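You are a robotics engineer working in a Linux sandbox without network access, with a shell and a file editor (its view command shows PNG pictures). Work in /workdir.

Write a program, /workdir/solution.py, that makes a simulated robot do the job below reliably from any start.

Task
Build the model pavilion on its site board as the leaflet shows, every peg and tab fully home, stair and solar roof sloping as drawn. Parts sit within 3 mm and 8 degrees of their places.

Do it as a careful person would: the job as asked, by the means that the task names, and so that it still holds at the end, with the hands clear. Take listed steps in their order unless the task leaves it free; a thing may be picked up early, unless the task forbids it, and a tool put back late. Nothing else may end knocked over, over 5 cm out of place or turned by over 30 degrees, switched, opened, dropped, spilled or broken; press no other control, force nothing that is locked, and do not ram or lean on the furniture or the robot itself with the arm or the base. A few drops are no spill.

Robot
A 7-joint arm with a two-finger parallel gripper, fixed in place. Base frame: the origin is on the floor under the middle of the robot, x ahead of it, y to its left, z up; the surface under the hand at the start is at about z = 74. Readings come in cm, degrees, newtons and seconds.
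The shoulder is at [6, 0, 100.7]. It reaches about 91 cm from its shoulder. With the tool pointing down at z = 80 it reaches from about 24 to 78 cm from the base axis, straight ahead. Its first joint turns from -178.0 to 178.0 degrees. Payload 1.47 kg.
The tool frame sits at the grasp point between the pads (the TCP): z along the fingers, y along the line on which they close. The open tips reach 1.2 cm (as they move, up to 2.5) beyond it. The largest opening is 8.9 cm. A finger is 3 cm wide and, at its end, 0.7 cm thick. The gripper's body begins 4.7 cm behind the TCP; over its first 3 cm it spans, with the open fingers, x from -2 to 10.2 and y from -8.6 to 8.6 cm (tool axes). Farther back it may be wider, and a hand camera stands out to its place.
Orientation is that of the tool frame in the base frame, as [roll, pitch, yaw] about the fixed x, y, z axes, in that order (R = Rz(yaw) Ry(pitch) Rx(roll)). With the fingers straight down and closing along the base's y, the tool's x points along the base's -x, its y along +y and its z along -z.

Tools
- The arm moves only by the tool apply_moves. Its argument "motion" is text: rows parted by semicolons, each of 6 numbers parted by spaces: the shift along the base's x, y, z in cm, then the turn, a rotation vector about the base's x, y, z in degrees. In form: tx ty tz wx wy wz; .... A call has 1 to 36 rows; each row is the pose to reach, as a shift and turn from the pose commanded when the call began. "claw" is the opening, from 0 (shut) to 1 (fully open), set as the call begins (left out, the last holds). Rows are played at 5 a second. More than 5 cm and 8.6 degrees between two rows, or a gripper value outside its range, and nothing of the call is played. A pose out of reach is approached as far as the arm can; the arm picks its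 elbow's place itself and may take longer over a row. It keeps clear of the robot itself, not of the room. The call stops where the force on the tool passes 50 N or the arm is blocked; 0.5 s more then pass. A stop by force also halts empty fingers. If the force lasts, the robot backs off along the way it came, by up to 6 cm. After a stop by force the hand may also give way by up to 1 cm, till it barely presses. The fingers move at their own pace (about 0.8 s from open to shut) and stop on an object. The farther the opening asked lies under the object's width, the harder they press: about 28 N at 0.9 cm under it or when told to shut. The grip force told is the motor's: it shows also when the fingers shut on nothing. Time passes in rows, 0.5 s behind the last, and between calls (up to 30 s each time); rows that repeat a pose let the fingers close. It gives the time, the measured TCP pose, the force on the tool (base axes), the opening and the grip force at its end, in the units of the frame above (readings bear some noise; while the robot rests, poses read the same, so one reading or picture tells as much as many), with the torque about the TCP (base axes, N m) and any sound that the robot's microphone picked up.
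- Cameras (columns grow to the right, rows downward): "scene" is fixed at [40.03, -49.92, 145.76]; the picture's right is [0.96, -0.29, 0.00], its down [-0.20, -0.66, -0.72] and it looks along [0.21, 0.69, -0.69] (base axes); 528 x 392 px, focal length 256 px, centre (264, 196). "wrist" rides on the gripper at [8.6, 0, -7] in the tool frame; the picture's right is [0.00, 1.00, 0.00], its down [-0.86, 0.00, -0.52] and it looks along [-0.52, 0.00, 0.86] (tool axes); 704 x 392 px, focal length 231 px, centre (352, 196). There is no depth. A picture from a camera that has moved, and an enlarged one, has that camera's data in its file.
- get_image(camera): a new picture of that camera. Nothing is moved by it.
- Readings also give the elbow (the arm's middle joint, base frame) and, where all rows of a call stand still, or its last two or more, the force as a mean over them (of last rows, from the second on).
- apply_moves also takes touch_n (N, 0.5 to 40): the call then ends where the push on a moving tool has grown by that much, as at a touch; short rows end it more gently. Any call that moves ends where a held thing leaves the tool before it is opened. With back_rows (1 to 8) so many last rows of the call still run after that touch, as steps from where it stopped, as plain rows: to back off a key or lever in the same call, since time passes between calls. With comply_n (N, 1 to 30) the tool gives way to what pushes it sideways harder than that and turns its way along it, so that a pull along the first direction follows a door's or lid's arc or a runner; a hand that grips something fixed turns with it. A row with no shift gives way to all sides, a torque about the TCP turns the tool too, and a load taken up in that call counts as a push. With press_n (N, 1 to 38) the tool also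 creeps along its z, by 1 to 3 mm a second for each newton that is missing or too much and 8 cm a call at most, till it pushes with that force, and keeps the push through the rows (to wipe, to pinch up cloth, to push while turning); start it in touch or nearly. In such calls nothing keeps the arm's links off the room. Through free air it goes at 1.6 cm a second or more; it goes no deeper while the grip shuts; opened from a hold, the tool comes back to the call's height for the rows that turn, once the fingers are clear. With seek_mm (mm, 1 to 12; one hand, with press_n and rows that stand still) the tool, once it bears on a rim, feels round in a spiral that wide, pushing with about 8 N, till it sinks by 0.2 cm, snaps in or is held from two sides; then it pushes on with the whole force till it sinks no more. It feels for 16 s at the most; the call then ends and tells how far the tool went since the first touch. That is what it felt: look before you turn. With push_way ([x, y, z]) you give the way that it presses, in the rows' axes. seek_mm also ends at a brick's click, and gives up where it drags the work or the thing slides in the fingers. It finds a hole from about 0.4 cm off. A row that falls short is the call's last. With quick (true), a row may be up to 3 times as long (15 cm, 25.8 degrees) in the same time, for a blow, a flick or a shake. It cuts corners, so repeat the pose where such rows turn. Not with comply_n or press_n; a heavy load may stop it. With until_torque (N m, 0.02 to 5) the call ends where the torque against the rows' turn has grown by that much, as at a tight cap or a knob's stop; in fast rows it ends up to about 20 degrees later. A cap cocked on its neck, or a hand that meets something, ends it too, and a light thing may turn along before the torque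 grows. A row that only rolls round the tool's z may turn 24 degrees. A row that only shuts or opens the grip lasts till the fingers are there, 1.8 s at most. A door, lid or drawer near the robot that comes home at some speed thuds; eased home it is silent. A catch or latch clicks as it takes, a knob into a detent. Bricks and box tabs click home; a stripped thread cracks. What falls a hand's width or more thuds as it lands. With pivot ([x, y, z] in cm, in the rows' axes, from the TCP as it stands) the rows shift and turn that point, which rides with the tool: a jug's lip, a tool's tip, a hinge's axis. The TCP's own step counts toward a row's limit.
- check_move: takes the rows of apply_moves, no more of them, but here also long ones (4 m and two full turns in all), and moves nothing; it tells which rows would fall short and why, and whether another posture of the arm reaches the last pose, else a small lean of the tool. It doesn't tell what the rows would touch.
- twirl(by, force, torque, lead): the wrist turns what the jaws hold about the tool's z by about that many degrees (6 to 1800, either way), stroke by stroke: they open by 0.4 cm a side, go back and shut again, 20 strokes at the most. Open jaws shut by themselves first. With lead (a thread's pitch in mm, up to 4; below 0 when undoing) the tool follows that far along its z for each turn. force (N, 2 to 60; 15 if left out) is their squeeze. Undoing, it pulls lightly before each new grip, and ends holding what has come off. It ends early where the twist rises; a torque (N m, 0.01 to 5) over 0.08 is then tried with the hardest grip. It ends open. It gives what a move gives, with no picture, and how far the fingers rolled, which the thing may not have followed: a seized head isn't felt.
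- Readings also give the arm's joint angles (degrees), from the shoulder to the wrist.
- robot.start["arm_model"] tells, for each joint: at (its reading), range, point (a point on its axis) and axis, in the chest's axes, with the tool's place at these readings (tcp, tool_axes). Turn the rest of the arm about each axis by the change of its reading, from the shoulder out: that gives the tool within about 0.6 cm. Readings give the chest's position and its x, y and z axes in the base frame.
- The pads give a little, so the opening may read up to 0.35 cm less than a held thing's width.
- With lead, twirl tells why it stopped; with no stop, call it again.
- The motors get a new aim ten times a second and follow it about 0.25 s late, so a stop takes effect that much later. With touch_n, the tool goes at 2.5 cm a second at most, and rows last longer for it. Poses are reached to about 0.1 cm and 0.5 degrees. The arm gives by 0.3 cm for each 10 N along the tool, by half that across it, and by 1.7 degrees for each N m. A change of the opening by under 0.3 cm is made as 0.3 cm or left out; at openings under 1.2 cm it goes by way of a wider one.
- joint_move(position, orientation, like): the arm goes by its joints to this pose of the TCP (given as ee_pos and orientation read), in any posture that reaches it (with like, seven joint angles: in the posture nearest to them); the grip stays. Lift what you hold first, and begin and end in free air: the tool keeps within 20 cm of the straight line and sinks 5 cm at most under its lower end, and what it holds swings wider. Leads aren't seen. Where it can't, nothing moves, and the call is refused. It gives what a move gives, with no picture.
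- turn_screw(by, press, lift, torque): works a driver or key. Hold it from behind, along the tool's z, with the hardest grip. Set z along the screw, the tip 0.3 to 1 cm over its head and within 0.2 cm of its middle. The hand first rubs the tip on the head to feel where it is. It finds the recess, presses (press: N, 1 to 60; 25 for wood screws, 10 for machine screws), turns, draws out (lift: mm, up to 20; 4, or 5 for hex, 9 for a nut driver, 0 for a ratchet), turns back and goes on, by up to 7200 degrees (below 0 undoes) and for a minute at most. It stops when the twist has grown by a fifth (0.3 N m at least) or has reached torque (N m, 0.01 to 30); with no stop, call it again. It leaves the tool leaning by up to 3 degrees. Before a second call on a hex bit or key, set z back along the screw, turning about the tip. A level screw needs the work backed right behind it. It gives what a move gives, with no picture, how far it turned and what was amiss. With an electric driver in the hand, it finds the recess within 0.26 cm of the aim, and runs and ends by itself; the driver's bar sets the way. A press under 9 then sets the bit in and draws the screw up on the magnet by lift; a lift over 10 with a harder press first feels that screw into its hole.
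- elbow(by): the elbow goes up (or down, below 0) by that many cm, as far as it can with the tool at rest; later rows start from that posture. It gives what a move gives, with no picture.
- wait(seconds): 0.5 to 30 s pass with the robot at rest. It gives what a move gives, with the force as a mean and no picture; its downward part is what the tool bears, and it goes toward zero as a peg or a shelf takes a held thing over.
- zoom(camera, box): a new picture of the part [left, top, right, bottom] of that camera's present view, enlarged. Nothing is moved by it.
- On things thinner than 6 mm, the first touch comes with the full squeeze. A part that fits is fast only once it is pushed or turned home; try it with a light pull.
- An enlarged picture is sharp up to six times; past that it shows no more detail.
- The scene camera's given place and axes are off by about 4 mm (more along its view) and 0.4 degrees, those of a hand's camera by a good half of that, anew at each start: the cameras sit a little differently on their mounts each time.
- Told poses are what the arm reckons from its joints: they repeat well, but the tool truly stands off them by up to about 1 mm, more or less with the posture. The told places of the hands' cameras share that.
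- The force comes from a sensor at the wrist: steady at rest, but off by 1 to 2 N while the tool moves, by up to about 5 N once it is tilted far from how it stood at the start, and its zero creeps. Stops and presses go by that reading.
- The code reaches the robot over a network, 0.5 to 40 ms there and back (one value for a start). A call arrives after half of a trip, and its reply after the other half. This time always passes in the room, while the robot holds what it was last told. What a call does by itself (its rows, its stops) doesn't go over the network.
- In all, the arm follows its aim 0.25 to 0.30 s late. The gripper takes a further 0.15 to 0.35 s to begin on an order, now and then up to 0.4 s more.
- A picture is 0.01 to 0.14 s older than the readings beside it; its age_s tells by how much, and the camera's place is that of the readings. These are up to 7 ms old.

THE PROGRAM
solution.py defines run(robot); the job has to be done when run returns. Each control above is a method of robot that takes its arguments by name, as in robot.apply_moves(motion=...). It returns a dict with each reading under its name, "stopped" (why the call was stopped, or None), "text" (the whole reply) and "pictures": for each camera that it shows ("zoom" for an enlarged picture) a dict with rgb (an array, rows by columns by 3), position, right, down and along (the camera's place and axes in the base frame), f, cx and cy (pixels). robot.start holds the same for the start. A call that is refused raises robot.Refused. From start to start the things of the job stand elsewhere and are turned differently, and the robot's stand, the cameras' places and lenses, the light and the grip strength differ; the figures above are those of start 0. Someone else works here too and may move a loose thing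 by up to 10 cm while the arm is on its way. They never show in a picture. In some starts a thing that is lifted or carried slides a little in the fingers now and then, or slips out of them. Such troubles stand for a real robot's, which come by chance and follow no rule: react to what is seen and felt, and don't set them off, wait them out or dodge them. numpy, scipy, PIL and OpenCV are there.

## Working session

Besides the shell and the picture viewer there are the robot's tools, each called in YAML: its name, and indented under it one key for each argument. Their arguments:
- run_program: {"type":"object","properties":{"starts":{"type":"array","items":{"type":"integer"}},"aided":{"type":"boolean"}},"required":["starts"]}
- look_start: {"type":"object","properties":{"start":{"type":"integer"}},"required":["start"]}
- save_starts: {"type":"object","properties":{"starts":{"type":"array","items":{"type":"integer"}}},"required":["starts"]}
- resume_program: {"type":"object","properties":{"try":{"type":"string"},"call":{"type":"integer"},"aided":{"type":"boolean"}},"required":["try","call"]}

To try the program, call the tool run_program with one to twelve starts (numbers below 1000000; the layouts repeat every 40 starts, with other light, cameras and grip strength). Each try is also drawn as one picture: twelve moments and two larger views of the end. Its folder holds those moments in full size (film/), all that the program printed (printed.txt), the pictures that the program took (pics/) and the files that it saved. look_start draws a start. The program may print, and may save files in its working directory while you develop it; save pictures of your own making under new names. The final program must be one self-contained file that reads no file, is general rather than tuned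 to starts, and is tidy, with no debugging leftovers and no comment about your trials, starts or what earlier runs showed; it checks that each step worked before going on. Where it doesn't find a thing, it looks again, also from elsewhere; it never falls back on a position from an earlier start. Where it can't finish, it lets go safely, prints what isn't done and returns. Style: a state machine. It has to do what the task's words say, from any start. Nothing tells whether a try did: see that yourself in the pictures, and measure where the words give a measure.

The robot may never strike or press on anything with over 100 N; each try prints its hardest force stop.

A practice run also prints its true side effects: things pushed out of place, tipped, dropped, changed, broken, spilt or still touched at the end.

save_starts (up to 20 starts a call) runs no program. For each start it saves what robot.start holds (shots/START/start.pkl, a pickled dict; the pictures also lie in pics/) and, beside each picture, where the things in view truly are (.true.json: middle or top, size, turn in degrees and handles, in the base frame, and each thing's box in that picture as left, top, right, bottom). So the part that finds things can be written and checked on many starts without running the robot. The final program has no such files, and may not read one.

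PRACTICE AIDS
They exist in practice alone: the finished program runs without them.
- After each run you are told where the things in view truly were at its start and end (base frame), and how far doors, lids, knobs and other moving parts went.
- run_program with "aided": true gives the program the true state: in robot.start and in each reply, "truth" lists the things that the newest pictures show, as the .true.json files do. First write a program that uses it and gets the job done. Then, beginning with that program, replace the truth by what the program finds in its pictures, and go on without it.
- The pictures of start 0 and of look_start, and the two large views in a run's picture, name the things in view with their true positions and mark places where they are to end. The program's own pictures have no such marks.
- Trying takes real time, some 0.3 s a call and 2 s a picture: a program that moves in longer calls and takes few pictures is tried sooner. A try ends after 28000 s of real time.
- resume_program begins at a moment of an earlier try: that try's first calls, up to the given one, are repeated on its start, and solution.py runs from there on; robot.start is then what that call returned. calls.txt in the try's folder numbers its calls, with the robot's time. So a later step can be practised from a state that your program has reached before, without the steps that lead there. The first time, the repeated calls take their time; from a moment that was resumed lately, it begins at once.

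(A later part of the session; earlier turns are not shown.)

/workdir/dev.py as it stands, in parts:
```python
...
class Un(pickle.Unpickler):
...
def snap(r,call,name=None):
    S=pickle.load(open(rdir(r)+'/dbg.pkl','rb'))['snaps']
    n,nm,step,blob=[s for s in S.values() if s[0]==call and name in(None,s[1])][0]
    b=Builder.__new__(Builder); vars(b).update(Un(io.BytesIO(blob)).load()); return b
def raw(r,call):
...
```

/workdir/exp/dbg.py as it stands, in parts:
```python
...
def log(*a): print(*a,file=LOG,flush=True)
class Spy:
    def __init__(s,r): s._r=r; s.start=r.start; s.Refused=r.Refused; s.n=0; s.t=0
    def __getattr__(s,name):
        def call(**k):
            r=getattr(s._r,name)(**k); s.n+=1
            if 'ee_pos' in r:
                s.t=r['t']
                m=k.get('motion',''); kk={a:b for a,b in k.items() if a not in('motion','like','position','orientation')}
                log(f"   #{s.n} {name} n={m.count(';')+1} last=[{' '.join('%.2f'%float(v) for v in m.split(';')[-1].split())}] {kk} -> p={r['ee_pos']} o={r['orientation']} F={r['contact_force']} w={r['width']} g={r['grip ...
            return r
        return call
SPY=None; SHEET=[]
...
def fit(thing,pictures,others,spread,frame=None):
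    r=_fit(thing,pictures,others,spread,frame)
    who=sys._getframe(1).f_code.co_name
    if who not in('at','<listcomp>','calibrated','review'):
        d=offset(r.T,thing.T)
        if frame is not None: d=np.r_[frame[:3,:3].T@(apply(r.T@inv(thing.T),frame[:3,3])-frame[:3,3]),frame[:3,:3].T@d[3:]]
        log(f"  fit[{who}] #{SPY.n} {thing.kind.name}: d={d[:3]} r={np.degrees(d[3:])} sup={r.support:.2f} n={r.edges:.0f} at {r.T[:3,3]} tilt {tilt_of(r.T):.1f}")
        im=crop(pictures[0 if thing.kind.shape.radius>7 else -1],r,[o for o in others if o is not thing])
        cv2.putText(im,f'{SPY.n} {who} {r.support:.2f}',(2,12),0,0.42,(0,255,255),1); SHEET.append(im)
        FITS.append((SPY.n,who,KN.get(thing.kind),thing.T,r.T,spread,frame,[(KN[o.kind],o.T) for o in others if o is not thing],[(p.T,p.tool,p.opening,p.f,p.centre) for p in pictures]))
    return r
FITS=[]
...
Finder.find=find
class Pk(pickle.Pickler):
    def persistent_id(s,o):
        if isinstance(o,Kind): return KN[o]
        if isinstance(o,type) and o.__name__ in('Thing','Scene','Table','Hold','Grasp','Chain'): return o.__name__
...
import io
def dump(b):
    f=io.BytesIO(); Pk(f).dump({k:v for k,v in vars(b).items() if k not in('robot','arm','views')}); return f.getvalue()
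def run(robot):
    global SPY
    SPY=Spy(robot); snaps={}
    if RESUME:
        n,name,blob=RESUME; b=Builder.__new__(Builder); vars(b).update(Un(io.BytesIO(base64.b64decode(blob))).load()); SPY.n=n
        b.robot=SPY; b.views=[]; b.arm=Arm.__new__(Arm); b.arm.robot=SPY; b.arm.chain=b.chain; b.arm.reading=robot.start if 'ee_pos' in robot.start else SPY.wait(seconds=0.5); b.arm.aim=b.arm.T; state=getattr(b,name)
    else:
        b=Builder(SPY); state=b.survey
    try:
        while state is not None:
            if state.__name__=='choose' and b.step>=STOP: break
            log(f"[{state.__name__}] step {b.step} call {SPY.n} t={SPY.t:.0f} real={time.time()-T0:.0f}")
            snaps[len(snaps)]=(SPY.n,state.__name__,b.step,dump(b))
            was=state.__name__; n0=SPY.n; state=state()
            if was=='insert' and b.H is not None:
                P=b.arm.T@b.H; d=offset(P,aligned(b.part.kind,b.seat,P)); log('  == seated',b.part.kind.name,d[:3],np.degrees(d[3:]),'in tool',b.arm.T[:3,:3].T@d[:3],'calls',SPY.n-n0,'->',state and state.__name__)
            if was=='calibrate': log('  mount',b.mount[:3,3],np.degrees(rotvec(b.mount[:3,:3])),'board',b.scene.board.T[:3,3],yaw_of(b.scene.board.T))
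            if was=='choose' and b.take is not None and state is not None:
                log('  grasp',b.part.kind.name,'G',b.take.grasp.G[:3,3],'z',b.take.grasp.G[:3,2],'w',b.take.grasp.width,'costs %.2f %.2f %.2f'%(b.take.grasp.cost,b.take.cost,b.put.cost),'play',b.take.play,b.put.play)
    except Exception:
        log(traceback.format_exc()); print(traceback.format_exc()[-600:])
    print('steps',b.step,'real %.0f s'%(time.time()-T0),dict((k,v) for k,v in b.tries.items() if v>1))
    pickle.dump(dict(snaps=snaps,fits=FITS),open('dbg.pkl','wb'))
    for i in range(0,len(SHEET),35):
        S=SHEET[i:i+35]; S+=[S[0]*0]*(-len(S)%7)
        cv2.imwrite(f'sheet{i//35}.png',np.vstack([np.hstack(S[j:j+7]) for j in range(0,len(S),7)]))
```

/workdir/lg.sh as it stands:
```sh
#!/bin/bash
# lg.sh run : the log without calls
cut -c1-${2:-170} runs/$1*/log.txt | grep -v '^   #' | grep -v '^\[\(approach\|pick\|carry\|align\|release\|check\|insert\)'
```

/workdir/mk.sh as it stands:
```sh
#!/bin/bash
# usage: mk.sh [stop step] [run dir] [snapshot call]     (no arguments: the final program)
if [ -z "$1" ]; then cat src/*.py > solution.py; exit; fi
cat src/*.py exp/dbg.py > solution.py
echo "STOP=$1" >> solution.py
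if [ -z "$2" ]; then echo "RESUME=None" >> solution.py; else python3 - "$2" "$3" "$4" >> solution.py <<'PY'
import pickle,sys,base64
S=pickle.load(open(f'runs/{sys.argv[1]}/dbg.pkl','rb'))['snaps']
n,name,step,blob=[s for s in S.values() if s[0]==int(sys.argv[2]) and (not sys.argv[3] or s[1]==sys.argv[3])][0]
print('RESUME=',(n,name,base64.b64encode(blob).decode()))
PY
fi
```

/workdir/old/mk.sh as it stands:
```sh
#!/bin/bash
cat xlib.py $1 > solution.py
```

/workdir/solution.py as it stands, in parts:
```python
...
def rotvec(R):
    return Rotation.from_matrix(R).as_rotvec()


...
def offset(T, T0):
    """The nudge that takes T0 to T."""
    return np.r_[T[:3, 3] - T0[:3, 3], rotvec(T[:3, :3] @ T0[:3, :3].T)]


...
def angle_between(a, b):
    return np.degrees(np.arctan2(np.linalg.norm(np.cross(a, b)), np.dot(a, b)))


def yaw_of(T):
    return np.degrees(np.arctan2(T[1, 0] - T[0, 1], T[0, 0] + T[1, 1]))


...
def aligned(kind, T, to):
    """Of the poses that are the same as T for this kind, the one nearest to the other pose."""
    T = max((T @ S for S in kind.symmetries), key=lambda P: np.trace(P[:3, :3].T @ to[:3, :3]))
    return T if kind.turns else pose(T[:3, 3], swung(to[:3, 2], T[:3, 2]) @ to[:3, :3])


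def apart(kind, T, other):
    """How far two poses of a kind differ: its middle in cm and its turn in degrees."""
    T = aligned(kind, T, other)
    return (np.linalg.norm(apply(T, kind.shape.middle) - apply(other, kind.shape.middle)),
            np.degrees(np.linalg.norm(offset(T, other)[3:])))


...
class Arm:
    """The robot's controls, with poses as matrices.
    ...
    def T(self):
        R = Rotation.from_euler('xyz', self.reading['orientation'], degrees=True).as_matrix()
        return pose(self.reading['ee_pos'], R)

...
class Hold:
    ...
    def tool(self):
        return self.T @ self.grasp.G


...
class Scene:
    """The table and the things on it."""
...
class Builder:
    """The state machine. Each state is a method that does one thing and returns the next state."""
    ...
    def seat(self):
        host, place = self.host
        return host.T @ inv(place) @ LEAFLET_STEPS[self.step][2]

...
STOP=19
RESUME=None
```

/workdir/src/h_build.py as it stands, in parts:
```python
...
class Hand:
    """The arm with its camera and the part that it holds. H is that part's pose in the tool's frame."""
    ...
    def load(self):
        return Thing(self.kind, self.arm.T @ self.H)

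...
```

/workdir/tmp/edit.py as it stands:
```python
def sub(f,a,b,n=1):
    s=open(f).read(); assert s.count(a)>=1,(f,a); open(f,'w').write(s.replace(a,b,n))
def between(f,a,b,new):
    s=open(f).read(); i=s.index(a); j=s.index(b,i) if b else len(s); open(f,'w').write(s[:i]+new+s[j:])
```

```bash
    def carry(self):
        if self.hand.travel(self.tool_for(PEG + ENTRY)):
            return self.align
        self.arm.rise(4)
        return self.set_aside if self.spent('carry', 1) else self.carry

    def align(self):
        hand, arm = self.hand, self.arm
        for _ in range(3):
            pictures = hand.look(hand.load, Thing(hand.kind, self.tool_for(0) @ hand.H))
            hand.measure_load(pictures)
            if self.seating and not self.track(pictures, hand.load):
                self.trouble = self.scene.board.middle
                return self.set_aside
            d = offset(self.tool_for(PEG + ENTRY), arm.T)
            if np.linalg.norm(d[:2]) < 0.25 and np.linalg.norm(d[3:]) < 0.025:
                break
            arm.line(self.tool_for(PEG + ENTRY), 0.3, rest=1, touch_n=5)
        return self.insert if self.seating else self.lay_down

    def insert(self):
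        """Feels for the hole: down till it touches, and if that is the rim, up, a little aside and down again."""
        arm = self.arm
        across = unit(arm.T[:3, 1] * [1, 1, 0])
        hops = [x * np.cross(Z, across) + y * across for x, y in HOPS[:5 + 8 * (self.tries['insert', self.step] % 4)]]
        felt, over = [], PEG + 0.25
        while hops:
            hop = hops.pop(0)
            arm.line(shifted(self.tool_for(over), hop), 0.3)
            arm.line(shifted(self.tool_for(-0.9), hop), 0.1, touch_n=9)
            felt.append((self.short, hop))
            (lowest, best), rim = min(felt, key=lambda f: f[0]), max(short for short, _ in felt)
            if self.short < max(0.12, rim - 0.36):
                return self.release
            if lowest < rim - 0.36 and best is not hop:
                hops.insert(0, best)
                felt = [f for f in felt if f[1] is not best]
            over = max(over, rim + 0.35)
            arm.line(shifted(arm.aim, (over - self.short) * Z), 0.3)
        self.tries['insert', self.step] += 1
        arm.line(self.tool_for(max(PEG + ENTRY, over)), 0.3, rest=1)
        return self.align if self.tries['insert', self.step] % 4 else self.set_aside

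    def set_aside(self):
        """Finds a rest on the table for the part as it is held."""
        hand, planner = self.hand, self.planner()
        grasp = Grasp(inv(hand.H), self.take.grasp.width, 0.0)
        rests = planner.rests(hand.kind, self.scene.free_spot(self.chain.shoulder, hand.load))
        holds = [(risk, planner.hold(hand.kind, T, grasp)) for risk, T in rests]
        holds = [(risk + hold.cost, hold) for risk, hold in holds if hold]
        self.seating = False
        if not holds or self.spent('set aside', 6):
            self.arm.line(shifted(self.arm.aim, -30 * Z), 0.5, touch_n=4)
            return self.release
        self.put = min(holds, key=lambda h: h[0])[1]
        return self.carry

    def lay_down(self):
        self.arm.line(self.tool_for(0.6), 0.3, rest=1)
        self.arm.line(self.tool_for(-0.8), 0.1, touch_n=3)
        return self.release

    def release(self):
        self.part = self.hand.load
        self.hand.let_go(self.put.grasp.width + self.put.play)
        self.arm.rise(5)
        return self.check

    def check(self):
        """Looks whether the part stands where it was left; choose then counts it as built if that is its seat."""
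        scene, part = self.scene, self.part
        pictures = self.hand.look(part)
        if self.seating:
            self.track(pictures, part)
            if apart(part.kind, part.T, scene.seat(self.step))[0] < 1:
                part.T = scene.seat(self.step)
        part = fit(part, pictures, scene.things(), STILL)
        scene.loose.append(part)
        if part.support > 0.75 and (scene.is_home(part, self.step) or not self.seating) and self.trouble is None:
            return self.choose
        self.trouble = part.middle if self.trouble is None else self.trouble
        return self.search

    # ------------------------------------------------------------ states: the end
    def inspect(self):
        """Looks the whole model over once more."""
        scene = self.scene
        scene.review(self.hand.look_round(apply(scene.board.T, (2, -2, 8)), 26, SIDES, 3))
        if scene.tally() is None or self.spent('inspect', 2):
            return self.finish
        self.trouble = scene.board.middle
        return self.search

    def finish(self):
        self.arm.rise(max(TABLE_Z + 30 - self.arm.T[2, 3], 0), ROW_SHIFT)
        left = [kind.name for step, (kind, _, _) in enumerate(LEAFLET_STEPS) if step not in self.scene.built]
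        if left:
            print(f'Not done, as {self.failure or "the last look shows"}: {", ".join(left)}')
        return None


def run(robot):
    Builder(robot).run()
E
python3 - <<'E'
exec(open('/workdir/tmp/edit.py').read())
sub('/workdir/src/f_plan.py','''    width: float
    cost: float
''','''    width: float
    cost: float

    def like(self, other):
        return np.abs(self.G[:3, :3] - other.G[:3, :3]).max() < 0.01 and np.abs(self.G - other.G).max() < 0.7
''')
sub('/workdir/src/e_find.py','''    def covers(self''','''    def places(self, shoulder):
        """Points spread over the part of the top that the arm can reach."""
        points = [np.r_[shoulder[:2] + radius * turn(Z, bearing)[:2, 0], self.z]
                  for bearing in range(-90, 91, 30) for radius in (32, 62)]
        return [p for p in points if self.inside(p) > 0]

    def covers(self''')
E
cat > tmp/t9.py <<'E'
exec(open('dev.py').read())
import sys
st=pickle.load(open('shots/1/start.pkl','rb')); chain=Chain(st)
tb,K=world(1)
for step in map(int,sys.argv[1:]):
    kind=LEAFLET_STEPS[step][0]
    sc=Scene(); sc.table=tb; sc.board=[t for t in K if t.kind is BOARD][0]; sc.leaflet=([t for t in K if t.kind is LEAFLET]+[None])[0]
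    sc.racks=[t for t in K if t.kind in RACKED]
    for i in range(step): sc.built[i]=Thing(LEAFLET_STEPS[i][0],sc.seat(i))
    for R,tip in kind.rests:
        part=Thing(kind,kind.resting(turn(Z,20)@R,50,-22,74)); t0=time.time(); out=[]
        for hop in range(4):
            pl=Planner(chain,sc.room()); h=pl.transfer(kind,part.T,sc.seat(step)); direct=bool(h)
            h=h or pl.detour(kind,part.T,sc.seat(step),sc.free_spot(chain.shoulder,part),())
            if not h: out.append('NONE'); break
            out.append('w%.1f %d>%d c%.1f+%.1f+%.1f %s'%(h[0].grasp.width,angle_between(h[0].tool[:3,2],-Z),angle_between(h[1].tool[:3,2],-Z),h[0].grasp.cost,h[0].cost,h[1].cost,'seat' if direct else (-h[1].T[2,:3]).round(1)))
            if direct: break
            part=Thing(kind,h[1].T)
        print(step,kind.name,(-R[2]).round(1),' | '.join(out),'%.0fs'%(time.time()-t0),flush=True)
E
(timeout 560 python3 tmp/t9.py 0 2 6 9 11 > tmp/o1.txt 2>&1 &  timeout 560 python3 tmp/t9.py 13 14 15 16 17 19 > tmp/o2.txt 2>&1; wait); cat tmp/o1.txt tmp/o2.txt
```

```text
0 lift core [-0. -0. -1.] w2.6 0>0 c0.5+0.1+0.0 seat 1s
0 lift core [-1. -0. -0.] w2.6 44>44 c0.9+4.0+2.2 seat 1s
0 lift core [-0. -1. -0.] w2.6 44>44 c1.1+2.3+3.4 seat 1s
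0 lift core [-0. -0.  1.] w2.6 45>45 c0.9+2.3+2.8 [-1. -0. -0.] | w2.6 44>44 c0.9+2.8+2.2 seat 16s
2 orange wall [-0. -0. -1.] w4.8 0>0 c0.6+0.1+0.5 seat 1s
2 orange wall [ 0. -1. -0.] w4.8 44>44 c3.0+4.3+2.3 seat 0s
2 orange wall [-0. -0.  1.] w0.6 45>45 c1.6+2.3+2.8 [-1. -0. -0.] | w0.6 44>44 c1.6+2.8+2.9 seat 23s
2 orange wall [-1. -0. -0.] w0.6 44>44 c1.6+4.0+2.9 seat 2s
6 column [-0. -0. -1.] w1.2 0>0 c0.6+0.0+0.0 seat 0s
6 column [ 1. -0. -0.] w1.2 44>44 c2.4+4.1+2.3 seat 3s
9 yellow end wall [-0. -0. -1.] w5.6 0>0 c0.6+0.1+0.0 seat 0s
9 yellow end wall [-1. -0. -0.] w5.6 30>59 c2.6+2.2+4.0 seat 1s
9 yellow end wall [ 0. -1. -0.] w0.6 44>44 c1.7+2.3+2.9 seat 1s
11 window screen [-0. -0. -1.] w0.6 0>0 c0.5+0.1+0.7 seat 1s
11 window screen [ 0. -1. -0.] w4.9 30>59 c3.2+1.3+4.0 [ 1.  0. -0.] | w0.6 44>44 c0.8+2.8+2.9 seat 18s
11 window screen [-0. -0.  1.] w0.6 45>45 c0.8+2.3+2.8 [-1. -0. -0.] | w0.6 44>44 c0.8+2.8+2.9 seat 21s
11 window screen [-1. -0. -0.] w0.6 30>59 c1.8+1.4+4.0 seat 2s
13 dome [-0. -0. -1.] w4.6 0>0 c1.7+0.0+0.5 seat 1s
13 dome [-0. -0.  1.] NONE 1s
14 solar roof [-0. -0. -1.] w3.6 0>0 c1.3+0.1+0.0 seat 1s
14 solar roof [ 0.  -0.2  1. ] w2.4 32>45 c1.4+1.3+2.8 [-0. -1. -0.] | w2.4 44>45 c1.8+2.8+3.9 seat 36s
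14 solar roof [-1. -0. -0.] w3.6 30>59 c2.4+1.9+4.3 seat 1s
14 solar roof [ 1. -0. -0.] w3.6 30>26 c1.6+1.0+1.0 [ 0.6 -0.  -0.8] | w3.6 18>15 c1.4+0.5+0.7 seat 33s
14 solar roof [ 0.  1. -0.] w2.4 30>59 c1.6+1.7+5.7 seat 1s
14 solar roof [-0.6  0.  -0.8] w3.6 18>14 c1.4+0.7+0.6 seat 0s
14 solar roof [ 0.6 -0.  -0.8] w3.6 18>15 c1.4+0.5+0.7 seat 0s
14 solar roof [ 0. -1. -0.] w2.4 44>45 c1.9+2.3+4.6 seat 1s
15 lantern [-0. -0. -1.] w1.5 0>0 c1.3+0.0+0.0 seat 0s
15 lantern [ 1.  -0.  -0.1] w1.5 10>10 c2.2+1.0+0.3 [ 1.  -0.  -0.1] | w1.5 55>29 c2.9+3.7+1.2 seat 8s
15 lantern [-0. -0.  1.] w1.5 45>2 c1.8+2.3+0.1 [-0.7 -0.   0.7] | w1.5 12>34 c2.6+0.7+1.6 [ 1.  -0.  -0.1] | w1.5 55>29 c2.9+4.3+1.2 seat 66s
15 lantern [ 0.7 -0.   0.7] w1.5 12>34 c2.6+0.6+2.0 [ 1.  -0.  -0.1] | w1.5 55>29 c2.9+4.3+1.2 seat 9s
16 stair [-0. -0. -1.] w1.4 0>0 c2.5+0.1+0.3 seat 2s
16 stair [-1. -0. -0.] w2.1 44>44 c3.2+4.1+2.2 seat 0s
16 stair [ 1. -0. -0.] w2.8 44>45 c3.6+2.3+2.4 [-0. -0. -1.] | w1.4 0>0 c2.5+0.0+0.3 seat 46s
16 stair [-0.  -0.7  0.7] NONE 60s
16 stair [ 0.  1. -0.] w1.8 30>40 c1.2+1.8+1.9 [-0.   0.3 -0.9] | w1.4 19>0 c2.5+1.7+0.3 seat 51s
16 stair [ 0.   0.3 -0.9] w1.4 19>0 c2.5+1.7+0.3 seat 2s
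17 pointed tree [-0. -0. -1.] w2.4 0>0 c1.2+0.0+0.0 seat 0s
17 pointed tree [ 1.  -0.   0.2] w2.4 43>59 c1.8+2.9+5.5 seat 1s
19 round tree [-0. -0. -1.] w3.0 0>0 c1.4+0.0+0.3 seat 1s
19 round tree [ 1. -0. -0.] w3.0 43>44 c1.8+2.2+2.9 seat 1s
19 round tree [ 0.9 -0.   0.4] w3.0 8>16 c1.9+0.8+0.3 [-1. -0. -0.] | w3.0 43>44 c1.5+2.4+2.3 seat 18s
```

```bash
cd /workdir && python3 - <<'E'
exec(open('/workdir/tmp/edit.py').read())
f='exp/dbg.py'
sub(f,"""        def call(**k):
            r=getattr(s._r,name)(**k); s.n+=1
""","""        def call(**k):
            if name=='apply_moves' and s.drop and k['motion'].count(';')>3:
                rows=k['motion'].split(';'); n=max(1,int(len(rows)*s.drop.pop(0))); s.drop=None
                r=s._r.apply_moves(motion=';'.join(rows[:n])); s._r.apply_moves(motion='0 0 0 0 0 0',claw=min(1,(r['width']+1)/8.88))
                r=s._r.apply_moves(motion='0 0 0 0 0 0',claw=0); s.n+=3; r['stopped']='made drop'; log('  !! made drop',r['ee_pos']); return r
            r=getattr(s._r,name)(**k); s.n+=1
            if r.get('stopped') and 'as much as was asked' not in r['stopped']: log('  !! stop',f'#{s.n}',r['stopped'][:70],r['ee_pos'])
""")
sub(f,"s.n=0; s.t=0","s.n=0; s.t=0; s.drop=None")
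sub(f,"""    if who not in('at','<listcomp>','calibrated','review'):""","""    if who=='<listcomp>': who=sys._getframe(2).f_code.co_name
    if who not in('refined','calibrated','verify','review'):""")
sub(f,"class Pk(",'''_ver=Scene.verify
def verify(s,t,pictures,*a):
    r=_ver(s,t,pictures,*a); who=sys._getframe(1).f_code.co_name
    if r is None: log(f"  !! gone[{who}] #{SPY.n} {t.kind.name} {t.middle}")
    elif r.edges and (r.support<0.75 or apart(t.kind,t.T,r.T)[0]>0.25): log(f"  verify[{who}] #{SPY.n} {t.kind.name} sup {r.support:.2f} off",np.array(apart(t.kind,t.T,r.T)))
    return r
Scene.verify=verify
class Pk(''')
between(f,"def dump(b)",None,'''def dump(b):
    d={k:v for k,v in vars(b).items() if k not in('hand','arm','views','barred')}
    d['hand_']={k:v for k,v in vars(b.hand).items() if k not in('robot','arm')}; d['held_']=b.arm.held
    f=io.BytesIO(); Pk(f).dump(d); return f.getvalue()
DROPS={}
def run(robot):
    global SPY
    SPY=Spy(robot); snaps={}; events=[]
    if RESUME:
        n,name,blob=RESUME; b=Builder.__new__(Builder); vars(b).update(Un(io.BytesIO(base64.b64decode(blob))).load()); SPY.n=n
        b.hand=Hand.__new__(Hand); vars(b.hand).update(b.hand_); b.hand.robot=SPY; b.barred=set(); b.tries=Counter()
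        b.views=[]; b.arm=b.hand.arm=Arm.__new__(Arm); b.arm.robot=SPY; b.arm.chain=b.chain; b.arm.held=b.held_
        b.arm.reading=robot.start if 'ee_pos' in robot.start else SPY.wait(seconds=0.5); b.arm.aim=b.arm.T; state=getattr(b,name)
    else:
        b=Builder(SPY); state=b.survey
    drops={k:list(v) for k,v in DROPS.items()}
    try:
        while state is not None:
            was=state.__name__
            if was=='approach' and b.step>=STOP: break
            log(f"[{was}] step {b.step} call {SPY.n} t={SPY.t:.0f} real={time.time()-T0:.0f}")
            snaps[len(snaps)]=(SPY.n,was,b.step,dump(b))
            if was in('recover','back_off','set_aside','search','lay_down'): events.append(f'{b.step}:{was}')
            SPY.drop=drops.get(b.step) if was=='carry' and b.seating else None
            n0=SPY.n; state=b.do(state)
            if was=='insert' and b.hand.H is not None:
                P=b.hand.load.T; d=offset(P,aligned(b.part.kind,b.scene.seat(b.step),P)); log('  == seated',b.part.kind.name,d[:3],np.degrees(d[3:]),'in tool',b.arm.T[:3,:3].T@d[:3],'calls',SPY.n-n0,'->',state and state.__name__)
                if SPY.n-n0>8: events.append(f'{b.step}:hops{(SPY.n-n0)//3}')
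            if was=='calibrate': log('  mount',b.hand.mount[:3,3],np.degrees(rotvec(b.hand.mount[:3,:3])),'board',b.scene.board.T[:3,3],yaw_of(b.scene.board.T))
            if was=='choose' and state==b.approach:
                log('  grasp',b.part.kind.name,'G',b.take.grasp.G[:3,3],'z',b.take.grasp.G[:3,2],'w %.1f'%b.take.grasp.width,'costs %.2f %.2f %.2f'%(b.take.grasp.cost,b.take.cost,b.put.cost),'play',b.take.play,b.put.play,'lean %.0f>%.0f'%tuple(angle_between(h.tool[:3,2],-Z) for h in (b.take,b.put)),'seat' if b.seating else f'rest {b.put.T[:3,3]} {-b.put.T[2,:3]}')
    except Exception:
        log(traceback.format_exc()); print(traceback.format_exc()[-600:])
    print('built',len(b.scene.built),'real %.0f s'%(time.time()-T0),*events)
    pickle.dump(dict(snaps=snaps,fits=FITS),open('dbg.pkl','wb'))
    for i in range(0,len(SHEET),35):
        S=SHEET[i:i+35]; S+=[S[0]*0]*(-len(S)%7)
        cv2.imwrite(f'sheet{i//35}.jpg',np.vstack([np.hstack(S[j:j+7]) for j in range(0,len(S),7)]))
''')
sub('dev.py',"vars(b).update(Un(io.BytesIO(blob)).load()); return b","vars(b).update(Un(io.BytesIO(blob)).load()); b.camera=b.hand_['camera']; b.mount=b.hand_['mount']; b.barred=set(); return b")
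E
./mk.sh 20 && python3 -c "import ast;ast.parse(open('solution.py').read())" && python3 -m pyflakes solution.py 2>&1 | head; df -h /workdir | tail -1; du -sh runs; (nohup sh -c 'for i in $(seq 40); do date; free -m | sed -n 2p; ps aux --sort=-rss | head -4 | cut -c1-150; sleep 30; done' > tmp/mon.txt 2>&1 &)
```

```text
python3.13: No module named pyflakes
/dev/vda        252G  2.2G   79G   3% /
744M	runs
```

run_program:
  starts: [1,2,4,5]

```text
start 1: the program ran to its end; ended at 510 s after 505 calls; force stops 0; side effects: none; picture: runs/019_start1/film.png
truly, at the start (base frame, cm): model site board middle [38.5, 2.3, 74.9], turned -3.0 degrees; grey lift core middle [57.6, -8.0, 76.5], turned -46.0 degrees; white column middle [27.5, 36.0, 77.2], turned -90.0 degrees; white column middle [27.5, 31.0, 77.2], turned -90.0 degrees; white column middle [27.5, 26.0, 77.2], turned -90.0 degrees; white column middle [27.5, 21.0, 77.2], turned -90.0 degrees; orange wall middle [33.0, 35.0, 76.9], turned -90.0 degrees; yellow end wall middle [33.3, -21.5, 77.2], turned -91.0 degrees; teal window screen middle [27.5, -25.0, 76.9], turned -91.0 degrees; round tree middle [32.8, 51.6, 76.8], turned -72.0 degrees; orange wall middle [33.0, 27.8, 76.9], turned -90.0 degrees; yellow end wall middle [33.2, -26.0, 77.2], turned -91.0 degrees; teal window screen middle [23.5, -24.9, 76.9], turned -91.0 degrees; round tree middle [33.3, 44.9, 76.8], turned -82.0 degrees; pointed tree middle [48.7, 20.4, 77.5], turned -106.0 degrees; red stair middle [45.7, -38.8, 76.8], turned -160.0 degrees
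truly, at the end (base frame, cm): model site board middle [38.5, 2.3, 74.9], turned -3.0 degrees; grey lift core middle [36.1, 3.9, 77.7], turned -3.0 degrees; white column middle [27.5, 36.0, 77.2], turned -90.0 degrees; white column middle [27.5, 31.0, 77.2], turned -90.0 degrees; white column middle [27.5, 26.0, 77.2], turned -90.0 degrees; white column middle [27.5, 21.0, 77.2], turned -90.0 degrees; orange wall middle [33.0, 35.0, 76.9], turned -90.0 degrees; yellow end wall middle [33.3, -21.5, 77.2], turned -91.0 degrees; teal window screen middle [27.5, -25.0, 76.9], turned -91.0 degrees; round tree middle [32.8, 51.6, 76.8], turned -72.0 degrees; orange wall middle [33.0, 27.8, 76.9], turned -90.0 degrees; yellow end wall middle [33.2, -26.0, 77.2], turned -91.0 degrees; teal window screen middle [23.5, -24.9, 76.9], turned -91.0 degrees; round tree middle [33.3, 44.9, 76.8], turned -82.0 degrees; pointed tree middle [48.7, 20.4, 77.5], turned -106.0 degrees; red stair middle [45.7, -38.8, 76.8], turned -160.0 degrees
Not done, as the orange wall would not go home: orange wall, orange wall, column, column, column, column, upper floor, yellow end wall, yellow end wall, window screen, window screen, roof, dome, solar roof, lantern, stair, pointed tree, round tree, round tree
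built 1 real 606 s 1:search 1:search 1:search 1:search 1:search 1:search 1:search 1:search 1:search 1:search 1:search 1:search 1:search 1:search 1:search 1:search

start 2: the program ran to its end; ended at 527 s after 539 calls; force stops 0; side effects: none; picture: runs/019_start2/film.png
truly, at the start (base frame, cm): model site board middle [51.0, 31.0, 74.9], turned -52.0 degrees; grey lift core middle [61.0, 15.0, 76.5], turned 18.0 degrees; white column middle [13.9, 43.8, 77.2], turned -45.0 degrees; white column middle [17.4, 40.2, 77.2], turned -45.0 degrees; white column middle [21.0, 36.7, 77.2], turned -45.0 degrees; white column middle [24.5, 33.2, 77.2], turned -45.0 degrees; orange wall middle [18.5, 47.0, 76.9], turned -45.0 degrees; yellow end wall middle [63.3, 8.4, 77.2], turned -43.0 degrees; teal window screen middle [62.0, 1.9, 76.9], turned -43.0 degrees; round tree middle [37.4, 53.6, 76.8], turned -169.0 degrees; orange wall middle [23.6, 41.9, 76.9], turned -45.0 degrees; yellow end wall middle [66.6, 5.4, 77.2], turned -43.0 degrees; teal window screen middle [59.3, -1.0, 76.9], turned -43.0 degrees; round tree middle [38.9, 45.2, 76.8], turned -98.0 degrees; pointed tree middle [44.0, 12.8, 77.5], turned 58.0 degrees; red stair middle [49.0, 5.8, 76.8], turned -111.0 degrees
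truly, at the end (base frame, cm): model site board middle [51.0, 31.0, 74.9], turned -52.0 degrees; grey lift core middle [50.7, 33.9, 77.7], turned 127.0 degrees; white column middle [13.9, 43.8, 77.2], turned -45.0 degrees; white column middle [17.4, 40.2, 77.2], turned -45.0 degrees; white column middle [21.0, 36.7, 77.2], turned -45.0 degrees; white column middle [24.5, 33.2, 77.2], turned -45.0 degrees; orange wall middle [18.5, 47.0, 76.9], turned -45.0 degrees; yellow end wall middle [63.3, 8.4, 77.2], turned -43.0 degrees; teal window screen middle [62.0, 1.9, 76.9], turned -43.0 degrees; round tree middle [37.4, 53.6, 76.8], turned -169.0 degrees; orange wall middle [23.6, 41.9, 76.9], turned -45.0 degrees; yellow end wall middle [66.6, 5.4, 77.2], turned -43.0 degrees; teal window screen middle [59.3, -1.0, 76.9], turned -43.0 degrees; round tree middle [38.9, 45.2, 76.8], turned -98.0 degrees; pointed tree middle [44.0, 12.8, 77.5], turned 58.0 degrees; red stair middle [49.0, 5.8, 76.8], turned -111.0 degrees
Not done, as the orange wall would not go home: orange wall, orange wall, column, column, column, column, upper floor, yellow end wall, yellow end wall, window screen, window screen, roof, dome, solar roof, lantern, stair, pointed tree, round tree, round tree
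built 1 real 687 s 0:recover 0:search 1:search 1:search 1:search 1:search 1:search 1:search 1:search 1:search 1:search 1:search 1:search 1:search 1:search 1:search 1:search 1:search

start 4: the program ran to its end; ended at 979 s after 1063 calls; force stops 0; side effects: none; picture: runs/019_start4/film.png
truly, at the start (base frame, cm): model site board middle [34.6, 34.4, 74.9], turned 133.0 degrees; grey lift core middle [48.1, 41.2, 76.5], turned -58.0 degrees; white column middle [5.0, 53.9, 77.2], turned -50.0 degrees; white column middle [8.3, 50.1, 77.2], turned -50.0 degrees; white column middle [11.5, 46.3, 77.2], turned -50.0 degrees; white column middle [14.7, 42.5, 77.2], turned -50.0 degrees; orange wall middle [9.9, 56.7, 76.9], turned -50.0 degrees; yellow end wall middle [50.4, 22.3, 77.2], turned -49.0 degrees; teal window screen middle [48.5, 15.9, 76.9], turned -49.0 degrees; round tree middle [47.1, 57.0, 76.8], turned 134.0 degrees; orange wall middle [14.5, 51.2, 76.9], turned -50.0 degrees; yellow end wall middle [53.4, 18.9, 77.2], turned -49.0 degrees; teal window screen middle [45.4, 13.3, 76.9], turned -49.0 degrees; round tree middle [2.3, 63.6, 76.8], turned 142.0 degrees; pointed tree middle [37.4, 59.2, 77.5], turned -179.0 degrees; red stair middle [76.5, 32.5, 76.8], turned -165.0 degrees
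truly, at the end (base frame, cm): model site board middle [34.6, 34.4, 74.9], turned 133.0 degrees; grey lift core middle [35.2, 31.5, 77.7], turned -47.0 degrees; white column middle [5.0, 53.9, 77.2], turned -50.0 degrees; white column middle [8.3, 50.1, 77.2], turned -50.0 degrees; white column middle [11.5, 46.3, 77.2], turned -50.0 degrees; white column middle [14.7, 42.5, 77.2], turned -50.0 degrees; orange wall middle [9.9, 56.7, 76.9], turned -50.0 degrees; yellow end wall middle [50.4, 22.3, 77.2], turned -49.0 degrees; teal window screen middle [48.5, 15.9, 76.9], turned -49.0 degrees; round tree middle [47.1, 57.0, 76.8], turned 134.0 degrees; orange wall middle [14.5, 51.2, 76.9], turned -50.0 degrees; yellow end wall middle [53.4, 18.9, 77.2], turned -49.0 degrees; teal window screen middle [45.4, 13.3, 76.9], turned -49.0 degrees; round tree middle [2.3, 63.6, 76.8], turned 142.0 degrees; pointed tree middle [37.4, 59.2, 77.5], turned -179.0 degrees; red stair middle [76.5, 32.5, 76.8], turned -165.0 degrees
Not done, as the orange wall would not go home: orange wall, orange wall, column, column, column, column, upper floor, yellow end wall, yellow end wall, window screen, window screen, roof, dome, solar roof, lantern, stair, pointed tree, round tree, round tree
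built 1 real 1235 s 1:search 1:search 1:search 1:search 1:search 1:search 1:search 1:search 1:search 1:search 1:search 1:search 1:search 1:search 1:search 1:search

start 5: the program ran to its end; ended at 512 s after 536 calls; force stops 0; side effects: none; picture: runs/019_start5/film.png
truly, at the start (base frame, cm): model site board middle [52.9, 36.1, 74.9], turned -48.0 degrees; grey lift core middle [31.2, 36.0, 76.5], turned -103.0 degrees; white column middle [12.8, 52.6, 77.2], turned -43.0 degrees; white column middle [16.5, 49.2, 77.2], turned -43.0 degrees; white column middle [20.2, 45.8, 77.2], turned -43.0 degrees; white column middle [23.8, 42.4, 77.2], turned -43.0 degrees; orange wall middle [17.3, 56.0, 76.9], turned -43.0 degrees; yellow end wall middle [61.5, 18.4, 77.2], turned -45.0 degrees; teal window screen middle [60.0, 11.9, 76.9], turned -45.0 degrees; round tree middle [17.1, 62.5, 76.8], turned 32.0 degrees; orange wall middle [22.6, 51.1, 76.9], turned -43.0 degrees; yellow end wall middle [64.7, 15.2, 77.2], turned -45.0 degrees; teal window screen middle [57.1, 9.0, 76.9], turned -45.0 degrees; round tree middle [55.8, 55.0, 76.8], turned -49.0 degrees; pointed tree middle [41.2, 52.2, 77.5], turned 79.0 degrees; red stair middle [60.0, -0.9, 76.8], turned -156.0 degrees
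truly, at the end (base frame, cm): model site board middle [52.9, 36.1, 74.9], turned -48.0 degrees; grey lift core middle [52.3, 39.0, 77.7], turned 132.0 degrees; white column middle [12.8, 52.6, 77.2], turned -43.0 degrees; white column middle [16.5, 49.2, 77.2], turned -43.0 degrees; white column middle [20.2, 45.8, 77.2], turned -43.0 degrees; white column middle [23.8, 42.4, 77.2], turned -43.0 degrees; orange wall middle [17.3, 56.0, 76.9], turned -43.0 degrees; yellow end wall middle [61.5, 18.4, 77.2], turned -45.0 degrees; teal window screen middle [60.0, 11.9, 76.9], turned -45.0 degrees; round tree middle [17.1, 62.5, 76.8], turned 32.0 degrees; orange wall middle [22.6, 51.1, 76.9], turned -43.0 degrees; yellow end wall middle [64.7, 15.2, 77.2], turned -45.0 degrees; teal window screen middle [57.1, 9.0, 76.9], turned -45.0 degrees; round tree middle [55.8, 55.0, 76.8], turned -49.0 degrees; pointed tree middle [41.2, 52.2, 77.5], turned 79.0 degrees; red stair middle [60.0, -0.9, 76.8], turned -156.0 degrees
Not done, as the orange wall would not go home: orange wall, orange wall, column, column, column, column, upper floor, yellow end wall, yellow end wall, window screen, window screen, roof, dome, solar roof, lantern, stair, pointed tree, round tree, round tree
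built 1 real 675 s 0:search 1:search 1:search 1:search 1:search 1:search 1:search 1:search 1:search 1:search 1:search 1:search 1:search 1:search 1:search 1:search 1:search
```

```bash
cd /workdir && sed -n '1,5p;60,72p' tmp/mon.txt; ./lg.sh 019_start1 | sed -n 17,42p; echo; ./lg.sh 019_start2 | sed -n 17,40p; echo;  ./lg.sh 019_start4 | sed -n 17,50p;  echo; ./lg.sh 019_start5 | sed -n 17,34p
```

```text
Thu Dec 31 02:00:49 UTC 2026
Mem:            3984         318        3671          13         216        3665
USER       PID %CPU %MEM    VSZ   RSS TTY      STAT START   TIME COMMAND
root         1  0.3  0.3  65484 13208 ?        S<Ll 00:14   0:22 /process_api --firecracker-init --addr 0.0.0.0:2024 --max-ws-buffer-size 32768 --bloc
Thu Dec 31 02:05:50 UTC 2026
Mem:            3984        2419        1399          13         389        1565
USER       PID %CPU %MEM    VSZ   RSS TTY      STAT START   TIME COMMAND
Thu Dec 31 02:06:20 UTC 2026
Mem:            3984        2420        1380          13         408        1564
USER       PID %CPU %MEM    VSZ   RSS TTY      STAT START   TIME COMMAND
  find pointed tree: 1.62 [48.84 20.41 77.55] yaw 2 tilt 0 sup 0.91 1.3s
  find solar roof: 1.23 [ 50.33 -49.55  75.02] yaw 160 tilt 1 sup 0.94 15.4s
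  find lift core: 1.61 [57.7  -8.02 76.48] yaw 134 tilt 0 sup 0.86 9.1s
  find lantern: 1.54 [ 40.73 -23.51  75.2 ] yaw -1 tilt 1 sup 0.89 3.5s
[choose] step 0 call 84 t=50 real=149
  grasp lift core G [0.  0.  4.3] z [ 0.  0. -1.] w 2.6 costs 0.51 0.05 0.01 play 1.3 1.3 lean 0>0 seat
  fit[confirm] #88 lift core: d=[-0.02 -0.03  0.04] r=[ 0.16  0.14 -0.13] sup=0.86 n=582 at [57.69 -8.05 74.6 ] tilt 0.2
  fit[confirm] #88 lift core: d=[-0.02 -0.02  0.03] r=[ 0.2   0.19 -0.13] sup=0.78 n=674 at [57.69 -8.04 74.6 ] tilt 0.3
  fit[measure_load] #97 lift core: d=[-0.02 -0.01  0.07] r=[-0.11  0.31 -0.12] sup=0.93 n=415 at [36.1   3.94 77.13] tilt 0.2
  fit[track] #97 site board: d=[ 0.   -0.01  0.02] r=[-0.02 -0.04 -0.04] sup=0.99 n=752 at [36.13  3.89 75.83] tilt 0.1
  == seated lift core [ 0.03  0.03 -0.05] [-0.22 -0.05 -0.26] in tool [ 0.03 -0.03  0.05] calls 2 -> release
  fit[track] #103 site board: d=[-0.    0.01  0.03] r=[0.11 0.   0.02] sup=0.96 n=737 at [36.13  3.9  75.86] tilt 0.1
  fit[check] #103 lift core: d=[0.05 0.03 0.01] r=[-0.01  0.04 -0.23] sup=0.85 n=543 at [36.18  3.93 75.87] tilt 0.1
[choose] step 0 call 103 t=107 real=189
  grasp orange wall G [0.   0.   4.12] z [ 0.  0. -1.] w 4.8 costs 0.60 0.76 0.19 play 0.9 1.3 lean 0>0 seat
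  fit[confirm] #107 orange wall: d=[ 0.05 -0.01 -0.03] r=[ 0.02 -0.34  0.  ] sup=0.99 n=731 at [33.16 35.01 75.03] tilt 0.3
  !! gone[<genexpr>] #107 column [27.61 31.03 77.25]
[search] step 1 call 107 t=114 real=197
[choose] step 1 call 128 t=129 real=218
  grasp orange wall G [0.   0.   4.12] z [ 0.  0. -1.] w 4.8 costs 0.60 0.80 0.19 play 0.6 1.3 lean 0>0 seat
  fit[confirm] #132 orange wall: d=[ 0.02 -0.02 -0.02] r=[-0.25 -0.18  0.07] sup=0.99 n=732 at [33.15 35.01 75.02] tilt 0.5
  !! gone[<genexpr>] #132 column [27.61 36.02 77.24]
[search] step 1 call 132 t=139 real=226
[choose] step 1 call 153 t=154 real=243
  grasp orange wall G [0.   0.   4.12] z [ 0.  0. -1.] w 4.8 costs 0.60 0.80 0.19 play 0.6 1.3 lean 0>0 seat
  fit[confirm] #157 orange wall: d=[ 0.03  0.03 -0.03] r=[-0.07 -0.49  0.1 ] sup=0.97 n=732 at [33.15 35.03 75.02] tilt 0.7

  find solar roof: 1.20 [71.78 16.97 75.12] yaw 74 tilt 0 sup 0.92 11.6s
  find lift core: 1.27 [61.05 15.   76.46] yaw 17 tilt 0 sup 0.83 38.4s
  find lantern: 1.30 [78.82 -4.82 74.69] yaw -50 tilt 85 sup 0.86 5.9s
[choose] step 0 call 85 t=52 real=169
  grasp lift core G [0.  0.  4.3] z [ 0.  0. -1.] w 2.6 costs 0.51 0.27 0.00 play 1.3 1.3 lean 0>0 seat
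  fit[confirm] #90 lift core: d=[-0.02 -0.01  0.01] r=[-0.4  -0.01  0.29] sup=0.92 n=675 at [61.03 15.01 74.55] tilt 0.0
  fit[confirm] #90 lift core: d=[-0.02 -0.01  0.03] r=[-0.36 -0.01  0.29] sup=0.91 n=582 at [61.03 15.   74.57] tilt 0.0
  !! stop #96 stopped in row 18: the held thing left the tool; the commanded pose is [51.86, 32.76, 83.23]
[recover] step 0 call 96 t=103 real=201
[search] step 0 call 98 t=107 real=204
  verify[find_parts] #119 lift core sup 0.79 off [1.49 8.89]
[choose] step 0 call 119 t=122 real=225
  grasp lift core G [0.  0.  4.3] z [ 0.  0. -1.] w 2.6 costs 0.51 0.00 0.00 play 1.3 1.3 lean 0>0 seat
  fit[confirm] #123 lift core: d=[ 0.03 -0.04  0.05] r=[-0.02  0.15  0.17] sup=0.87 n=672 at [50.84 32.45 76.38] tilt 0.1
  fit[confirm] #123 lift core: d=[ 0.03 -0.03  0.07] r=[-0.06  0.2   0.17] sup=0.85 n=581 at [50.84 32.45 76.39] tilt 0.0
  fit[measure_load] #132 lift core: d=[-0.04  0.01  0.08] r=[ 0.19  0.03 -0.02] sup=0.92 n=528 at [50.63 33.77 77.03] tilt 0.2
  fit[track] #132 site board: d=[ 0.02 -0.02 -0.01] r=[-0.07  0.04  0.04] sup=0.99 n=718 at [50.66 33.84 75.78] tilt 0.0
  == seated lift core [ 0.02 -0.03 -0.01] [ 0.18  0.08 -0.12] in tool [-0.    0.03  0.01] calls 2 -> release
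  fit[track] #138 site board: d=[-0.01 -0.02  0.  ] r=[-0.03  0.03 -0.  ] sup=0.99 n=756 at [50.65 33.82 75.78] tilt 0.1
  fit[check] #138 lift core: d=[0.05 0.01 0.02] r=[ 0.13 -0.13 -0.09] sup=0.89 n=636 at [50.7  33.84 75.79] tilt 0.1
[choose] step 0 call 138 t=149 real=246
  grasp orange wall G [0.   0.   4.12] z [ 0.  0. -1.] w 4.8 costs 0.60 0.74 0.00 play 0.6 1.3 lean 1>0 seat
  fit[confirm] #142 orange wall: d=[-0.05  0.01 -0.02] r=[ 0.34  0.08 -0.06] sup=0.95 n=730 at [18.5  46.99 75.01] tilt 0.8
  !! gone[<genexpr>] #142 column [13.86 43.77 77.24]

  find solar roof: 1.20 [76.37 23.89 75.2 ] yaw -74 tilt 1 sup 0.87 14.5s
  find lift core: 1.56 [48.07 41.26 76.5 ] yaw 122 tilt 0 sup 0.79 10.4s
  find lantern: 1.27 [60.98  0.72 75.23] yaw 46 tilt 0 sup 0.84 7.0s
[choose] step 0 call 84 t=51 real=155
  grasp lift core G [0.  0.  4.3] z [ 0.  0. -1.] w 2.6 costs 0.51 0.01 0.00 play 1.3 1.3 lean 0>0 seat
  fit[confirm] #88 lift core: d=[0.04 0.02 0.12] r=[0.05 0.04 0.11] sup=0.87 n=675 at [48.12 41.28 74.7 ] tilt 0.2
  fit[confirm] #88 lift core: d=[0.04 0.02 0.13] r=[-0.05  0.15  0.13] sup=0.85 n=582 at [48.11 41.28 74.71] tilt 0.2
  fit[measure_load] #97 lift core: d=[-0.04 -0.07  0.07] r=[-0.27  0.11  0.  ] sup=0.84 n=516 at [35.16 31.58 77.08] tilt 0.4
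  fit[track] #97 site board: d=[-0.01  0.01  0.02] r=[-0.    0.   -0.04] sup=0.99 n=639 at [35.19 31.58 75.87] tilt 0.0
  == seated lift core [-0.    0.01 -0.01] [0.04 0.02 0.08] in tool [ 0.01 -0.01  0.01] calls 2 -> release
  fit[track] #103 site board: d=[ 0.01 -0.02 -0.04] r=[-0.01 -0.    0.02] sup=0.98 n=860 at [35.2  31.56 75.83] tilt 0.0
  fit[check] #103 lift core: d=[0.04 0.06 0.04] r=[ 0.15 -0.03  0.05] sup=0.91 n=639 at [35.24 31.62 75.87] tilt 0.1
[choose] step 0 call 103 t=106 real=191
  grasp orange wall G [0.   0.   4.12] z [ 0.  0. -1.] w 4.8 costs 0.60 0.74 0.00 play 0.9 1.3 lean 0>0 seat
  fit[confirm] #107 orange wall: d=[-0.03 -0.02  0.01] r=[-0.31  0.53 -0.02] sup=0.96 n=728 at [ 9.81 56.72 75.04] tilt 0.7
  !! gone[<genexpr>] #107 column [ 4.99 53.95 77.24]
[search] step 1 call 107 t=112 real=198
  verify[review] #128 orange wall sup 0.74 off [0.03 0.29]
  !! gone[review] #128 column [14.69 42.51 77.27]
  find column: 0.24 [27.81 25.39 74.68] yaw 6 tilt 92 sup 0.08 0.9s
  find column: 1.14 [14.71 42.49 77.25] yaw 2 tilt 0 sup 0.75 4.2s
[choose] step 1 call 171 t=152 real=260
  grasp orange wall G [0.   0.   4.12] z [ 0.  0. -1.] w 4.8 costs 0.60 0.77 0.00 play 0.6 1.3 lean 0>0 seat
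  fit[confirm] #175 orange wall: d=[-0.01  0.08 -0.07] r=[ 0.17 -0.33 -0.1 ] sup=0.93 n=730 at [ 9.86 56.79 75.  ] tilt 0.6
  !! gone[<genexpr>] #175 column [ 4.99 53.93 77.23]
[search] step 1 call 175 t=172 real=273
  !! gone[review] #196 column [14.71 42.49 77.25]
  find column: 0.00 0.9s
  find column: 1.11 [14.68 42.52 77.24] yaw 1 tilt 0 sup 0.73 4.7s
[choose] step 1 call 239 t=213 real=338
  grasp orange wall G [0.   0.   4.12] z [ 0.  0. -1.] w 4.8 costs 0.60 0.75 0.00 play 0.9 1.3 lean 0>0 seat
  fit[confirm] #243 orange wall: d=[ 0.02  0.01 -0.02] r=[ 0.11 -0.39 -0.24] sup=0.95 n=730 at [ 9.86 56.78 74.99] tilt 0.7
  !! gone[<genexpr>] #243 column [ 4.98 53.96 77.23]
[search] step 1 call 243 t=234 real=353

  find solar roof: 1.36 [73.68 -2.66 75.25] yaw 149 tilt 1 sup 0.93 7.6s
  find lift core: 1.44 [31.21 36.06 76.49] yaw 78 tilt 0 sup 0.78 7.3s
  find lantern: 1.36 [76.75  2.89 75.33] yaw 1 tilt 1 sup 0.87 1.3s
[choose] step 0 call 84 t=48 real=153
  grasp lift core G [0.  0.  4.3] z [ 0.  0. -1.] w 2.6 costs 0.51 0.16 0.00 play 1.3 1.3 lean 0>0 seat
  fit[confirm] #88 lift core: d=[ 0.04 -0.   -0.01] r=[-0.01 -0.09  0.07] sup=0.00 n=672 at [31.24 36.07 74.57] tilt 0.4
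  fit[confirm] #88 lift core: d=[ 0.03 -0.03 -0.01] r=[ 0.   -0.09 -0.04] sup=0.00 n=581 at [31.23 36.04 74.57] tilt 0.4
[search] step 0 call 88 t=86 real=175
  verify[review] #109 orange wall sup 0.76 off [0.32 0.7 ]
  verify[review] #109 orange wall sup 0.72 off [0.16 0.3 ]
  !! gone[find_parts] #109 lift core [52.37 39.04 77.77]
  find lift core: 1.44 [35.94 31.99 75.41] yaw -105 tilt 90 sup 0.76 1.8s
[choose] step 0 call 109 t=102 real=197
  grasp lift core G [ 0.   -2.06  4.02] z [ 0.    0.87 -0.5 ] w 2.6 costs 0.73 1.19 4.00 play 1.3 1.3 lean 30>60 seat
  fit[confirm] #117 lift core: d=[-0.05  0.04 -0.06] r=[ 0.48  0.36 -0.38] sup=0.86 n=1451 at [37.74 31.5  75.36] tilt 89.8
  fit[confirm] #117 lift core: d=[-0.05  0.03 -0.06] r=[ 0.47  0.32 -0.39] sup=0.84 n=1222 at [37.73 31.5  75.37] tilt 89.8
  fit[measure_load] #126 lift core: d=[ 0.24 -0.01 -0.05] r=[ 0.03 -0.16  0.03] sup=0.89 n=456 at [52.38 39.07 77.44] tilt 0.2
  fit[track] #126 site board: d=[-0.04 -0.   -0.01] r=[0.1  0.01 0.04] sup=0.98 n=476 at [52.33 39.03 75.84] tilt 0.1
```

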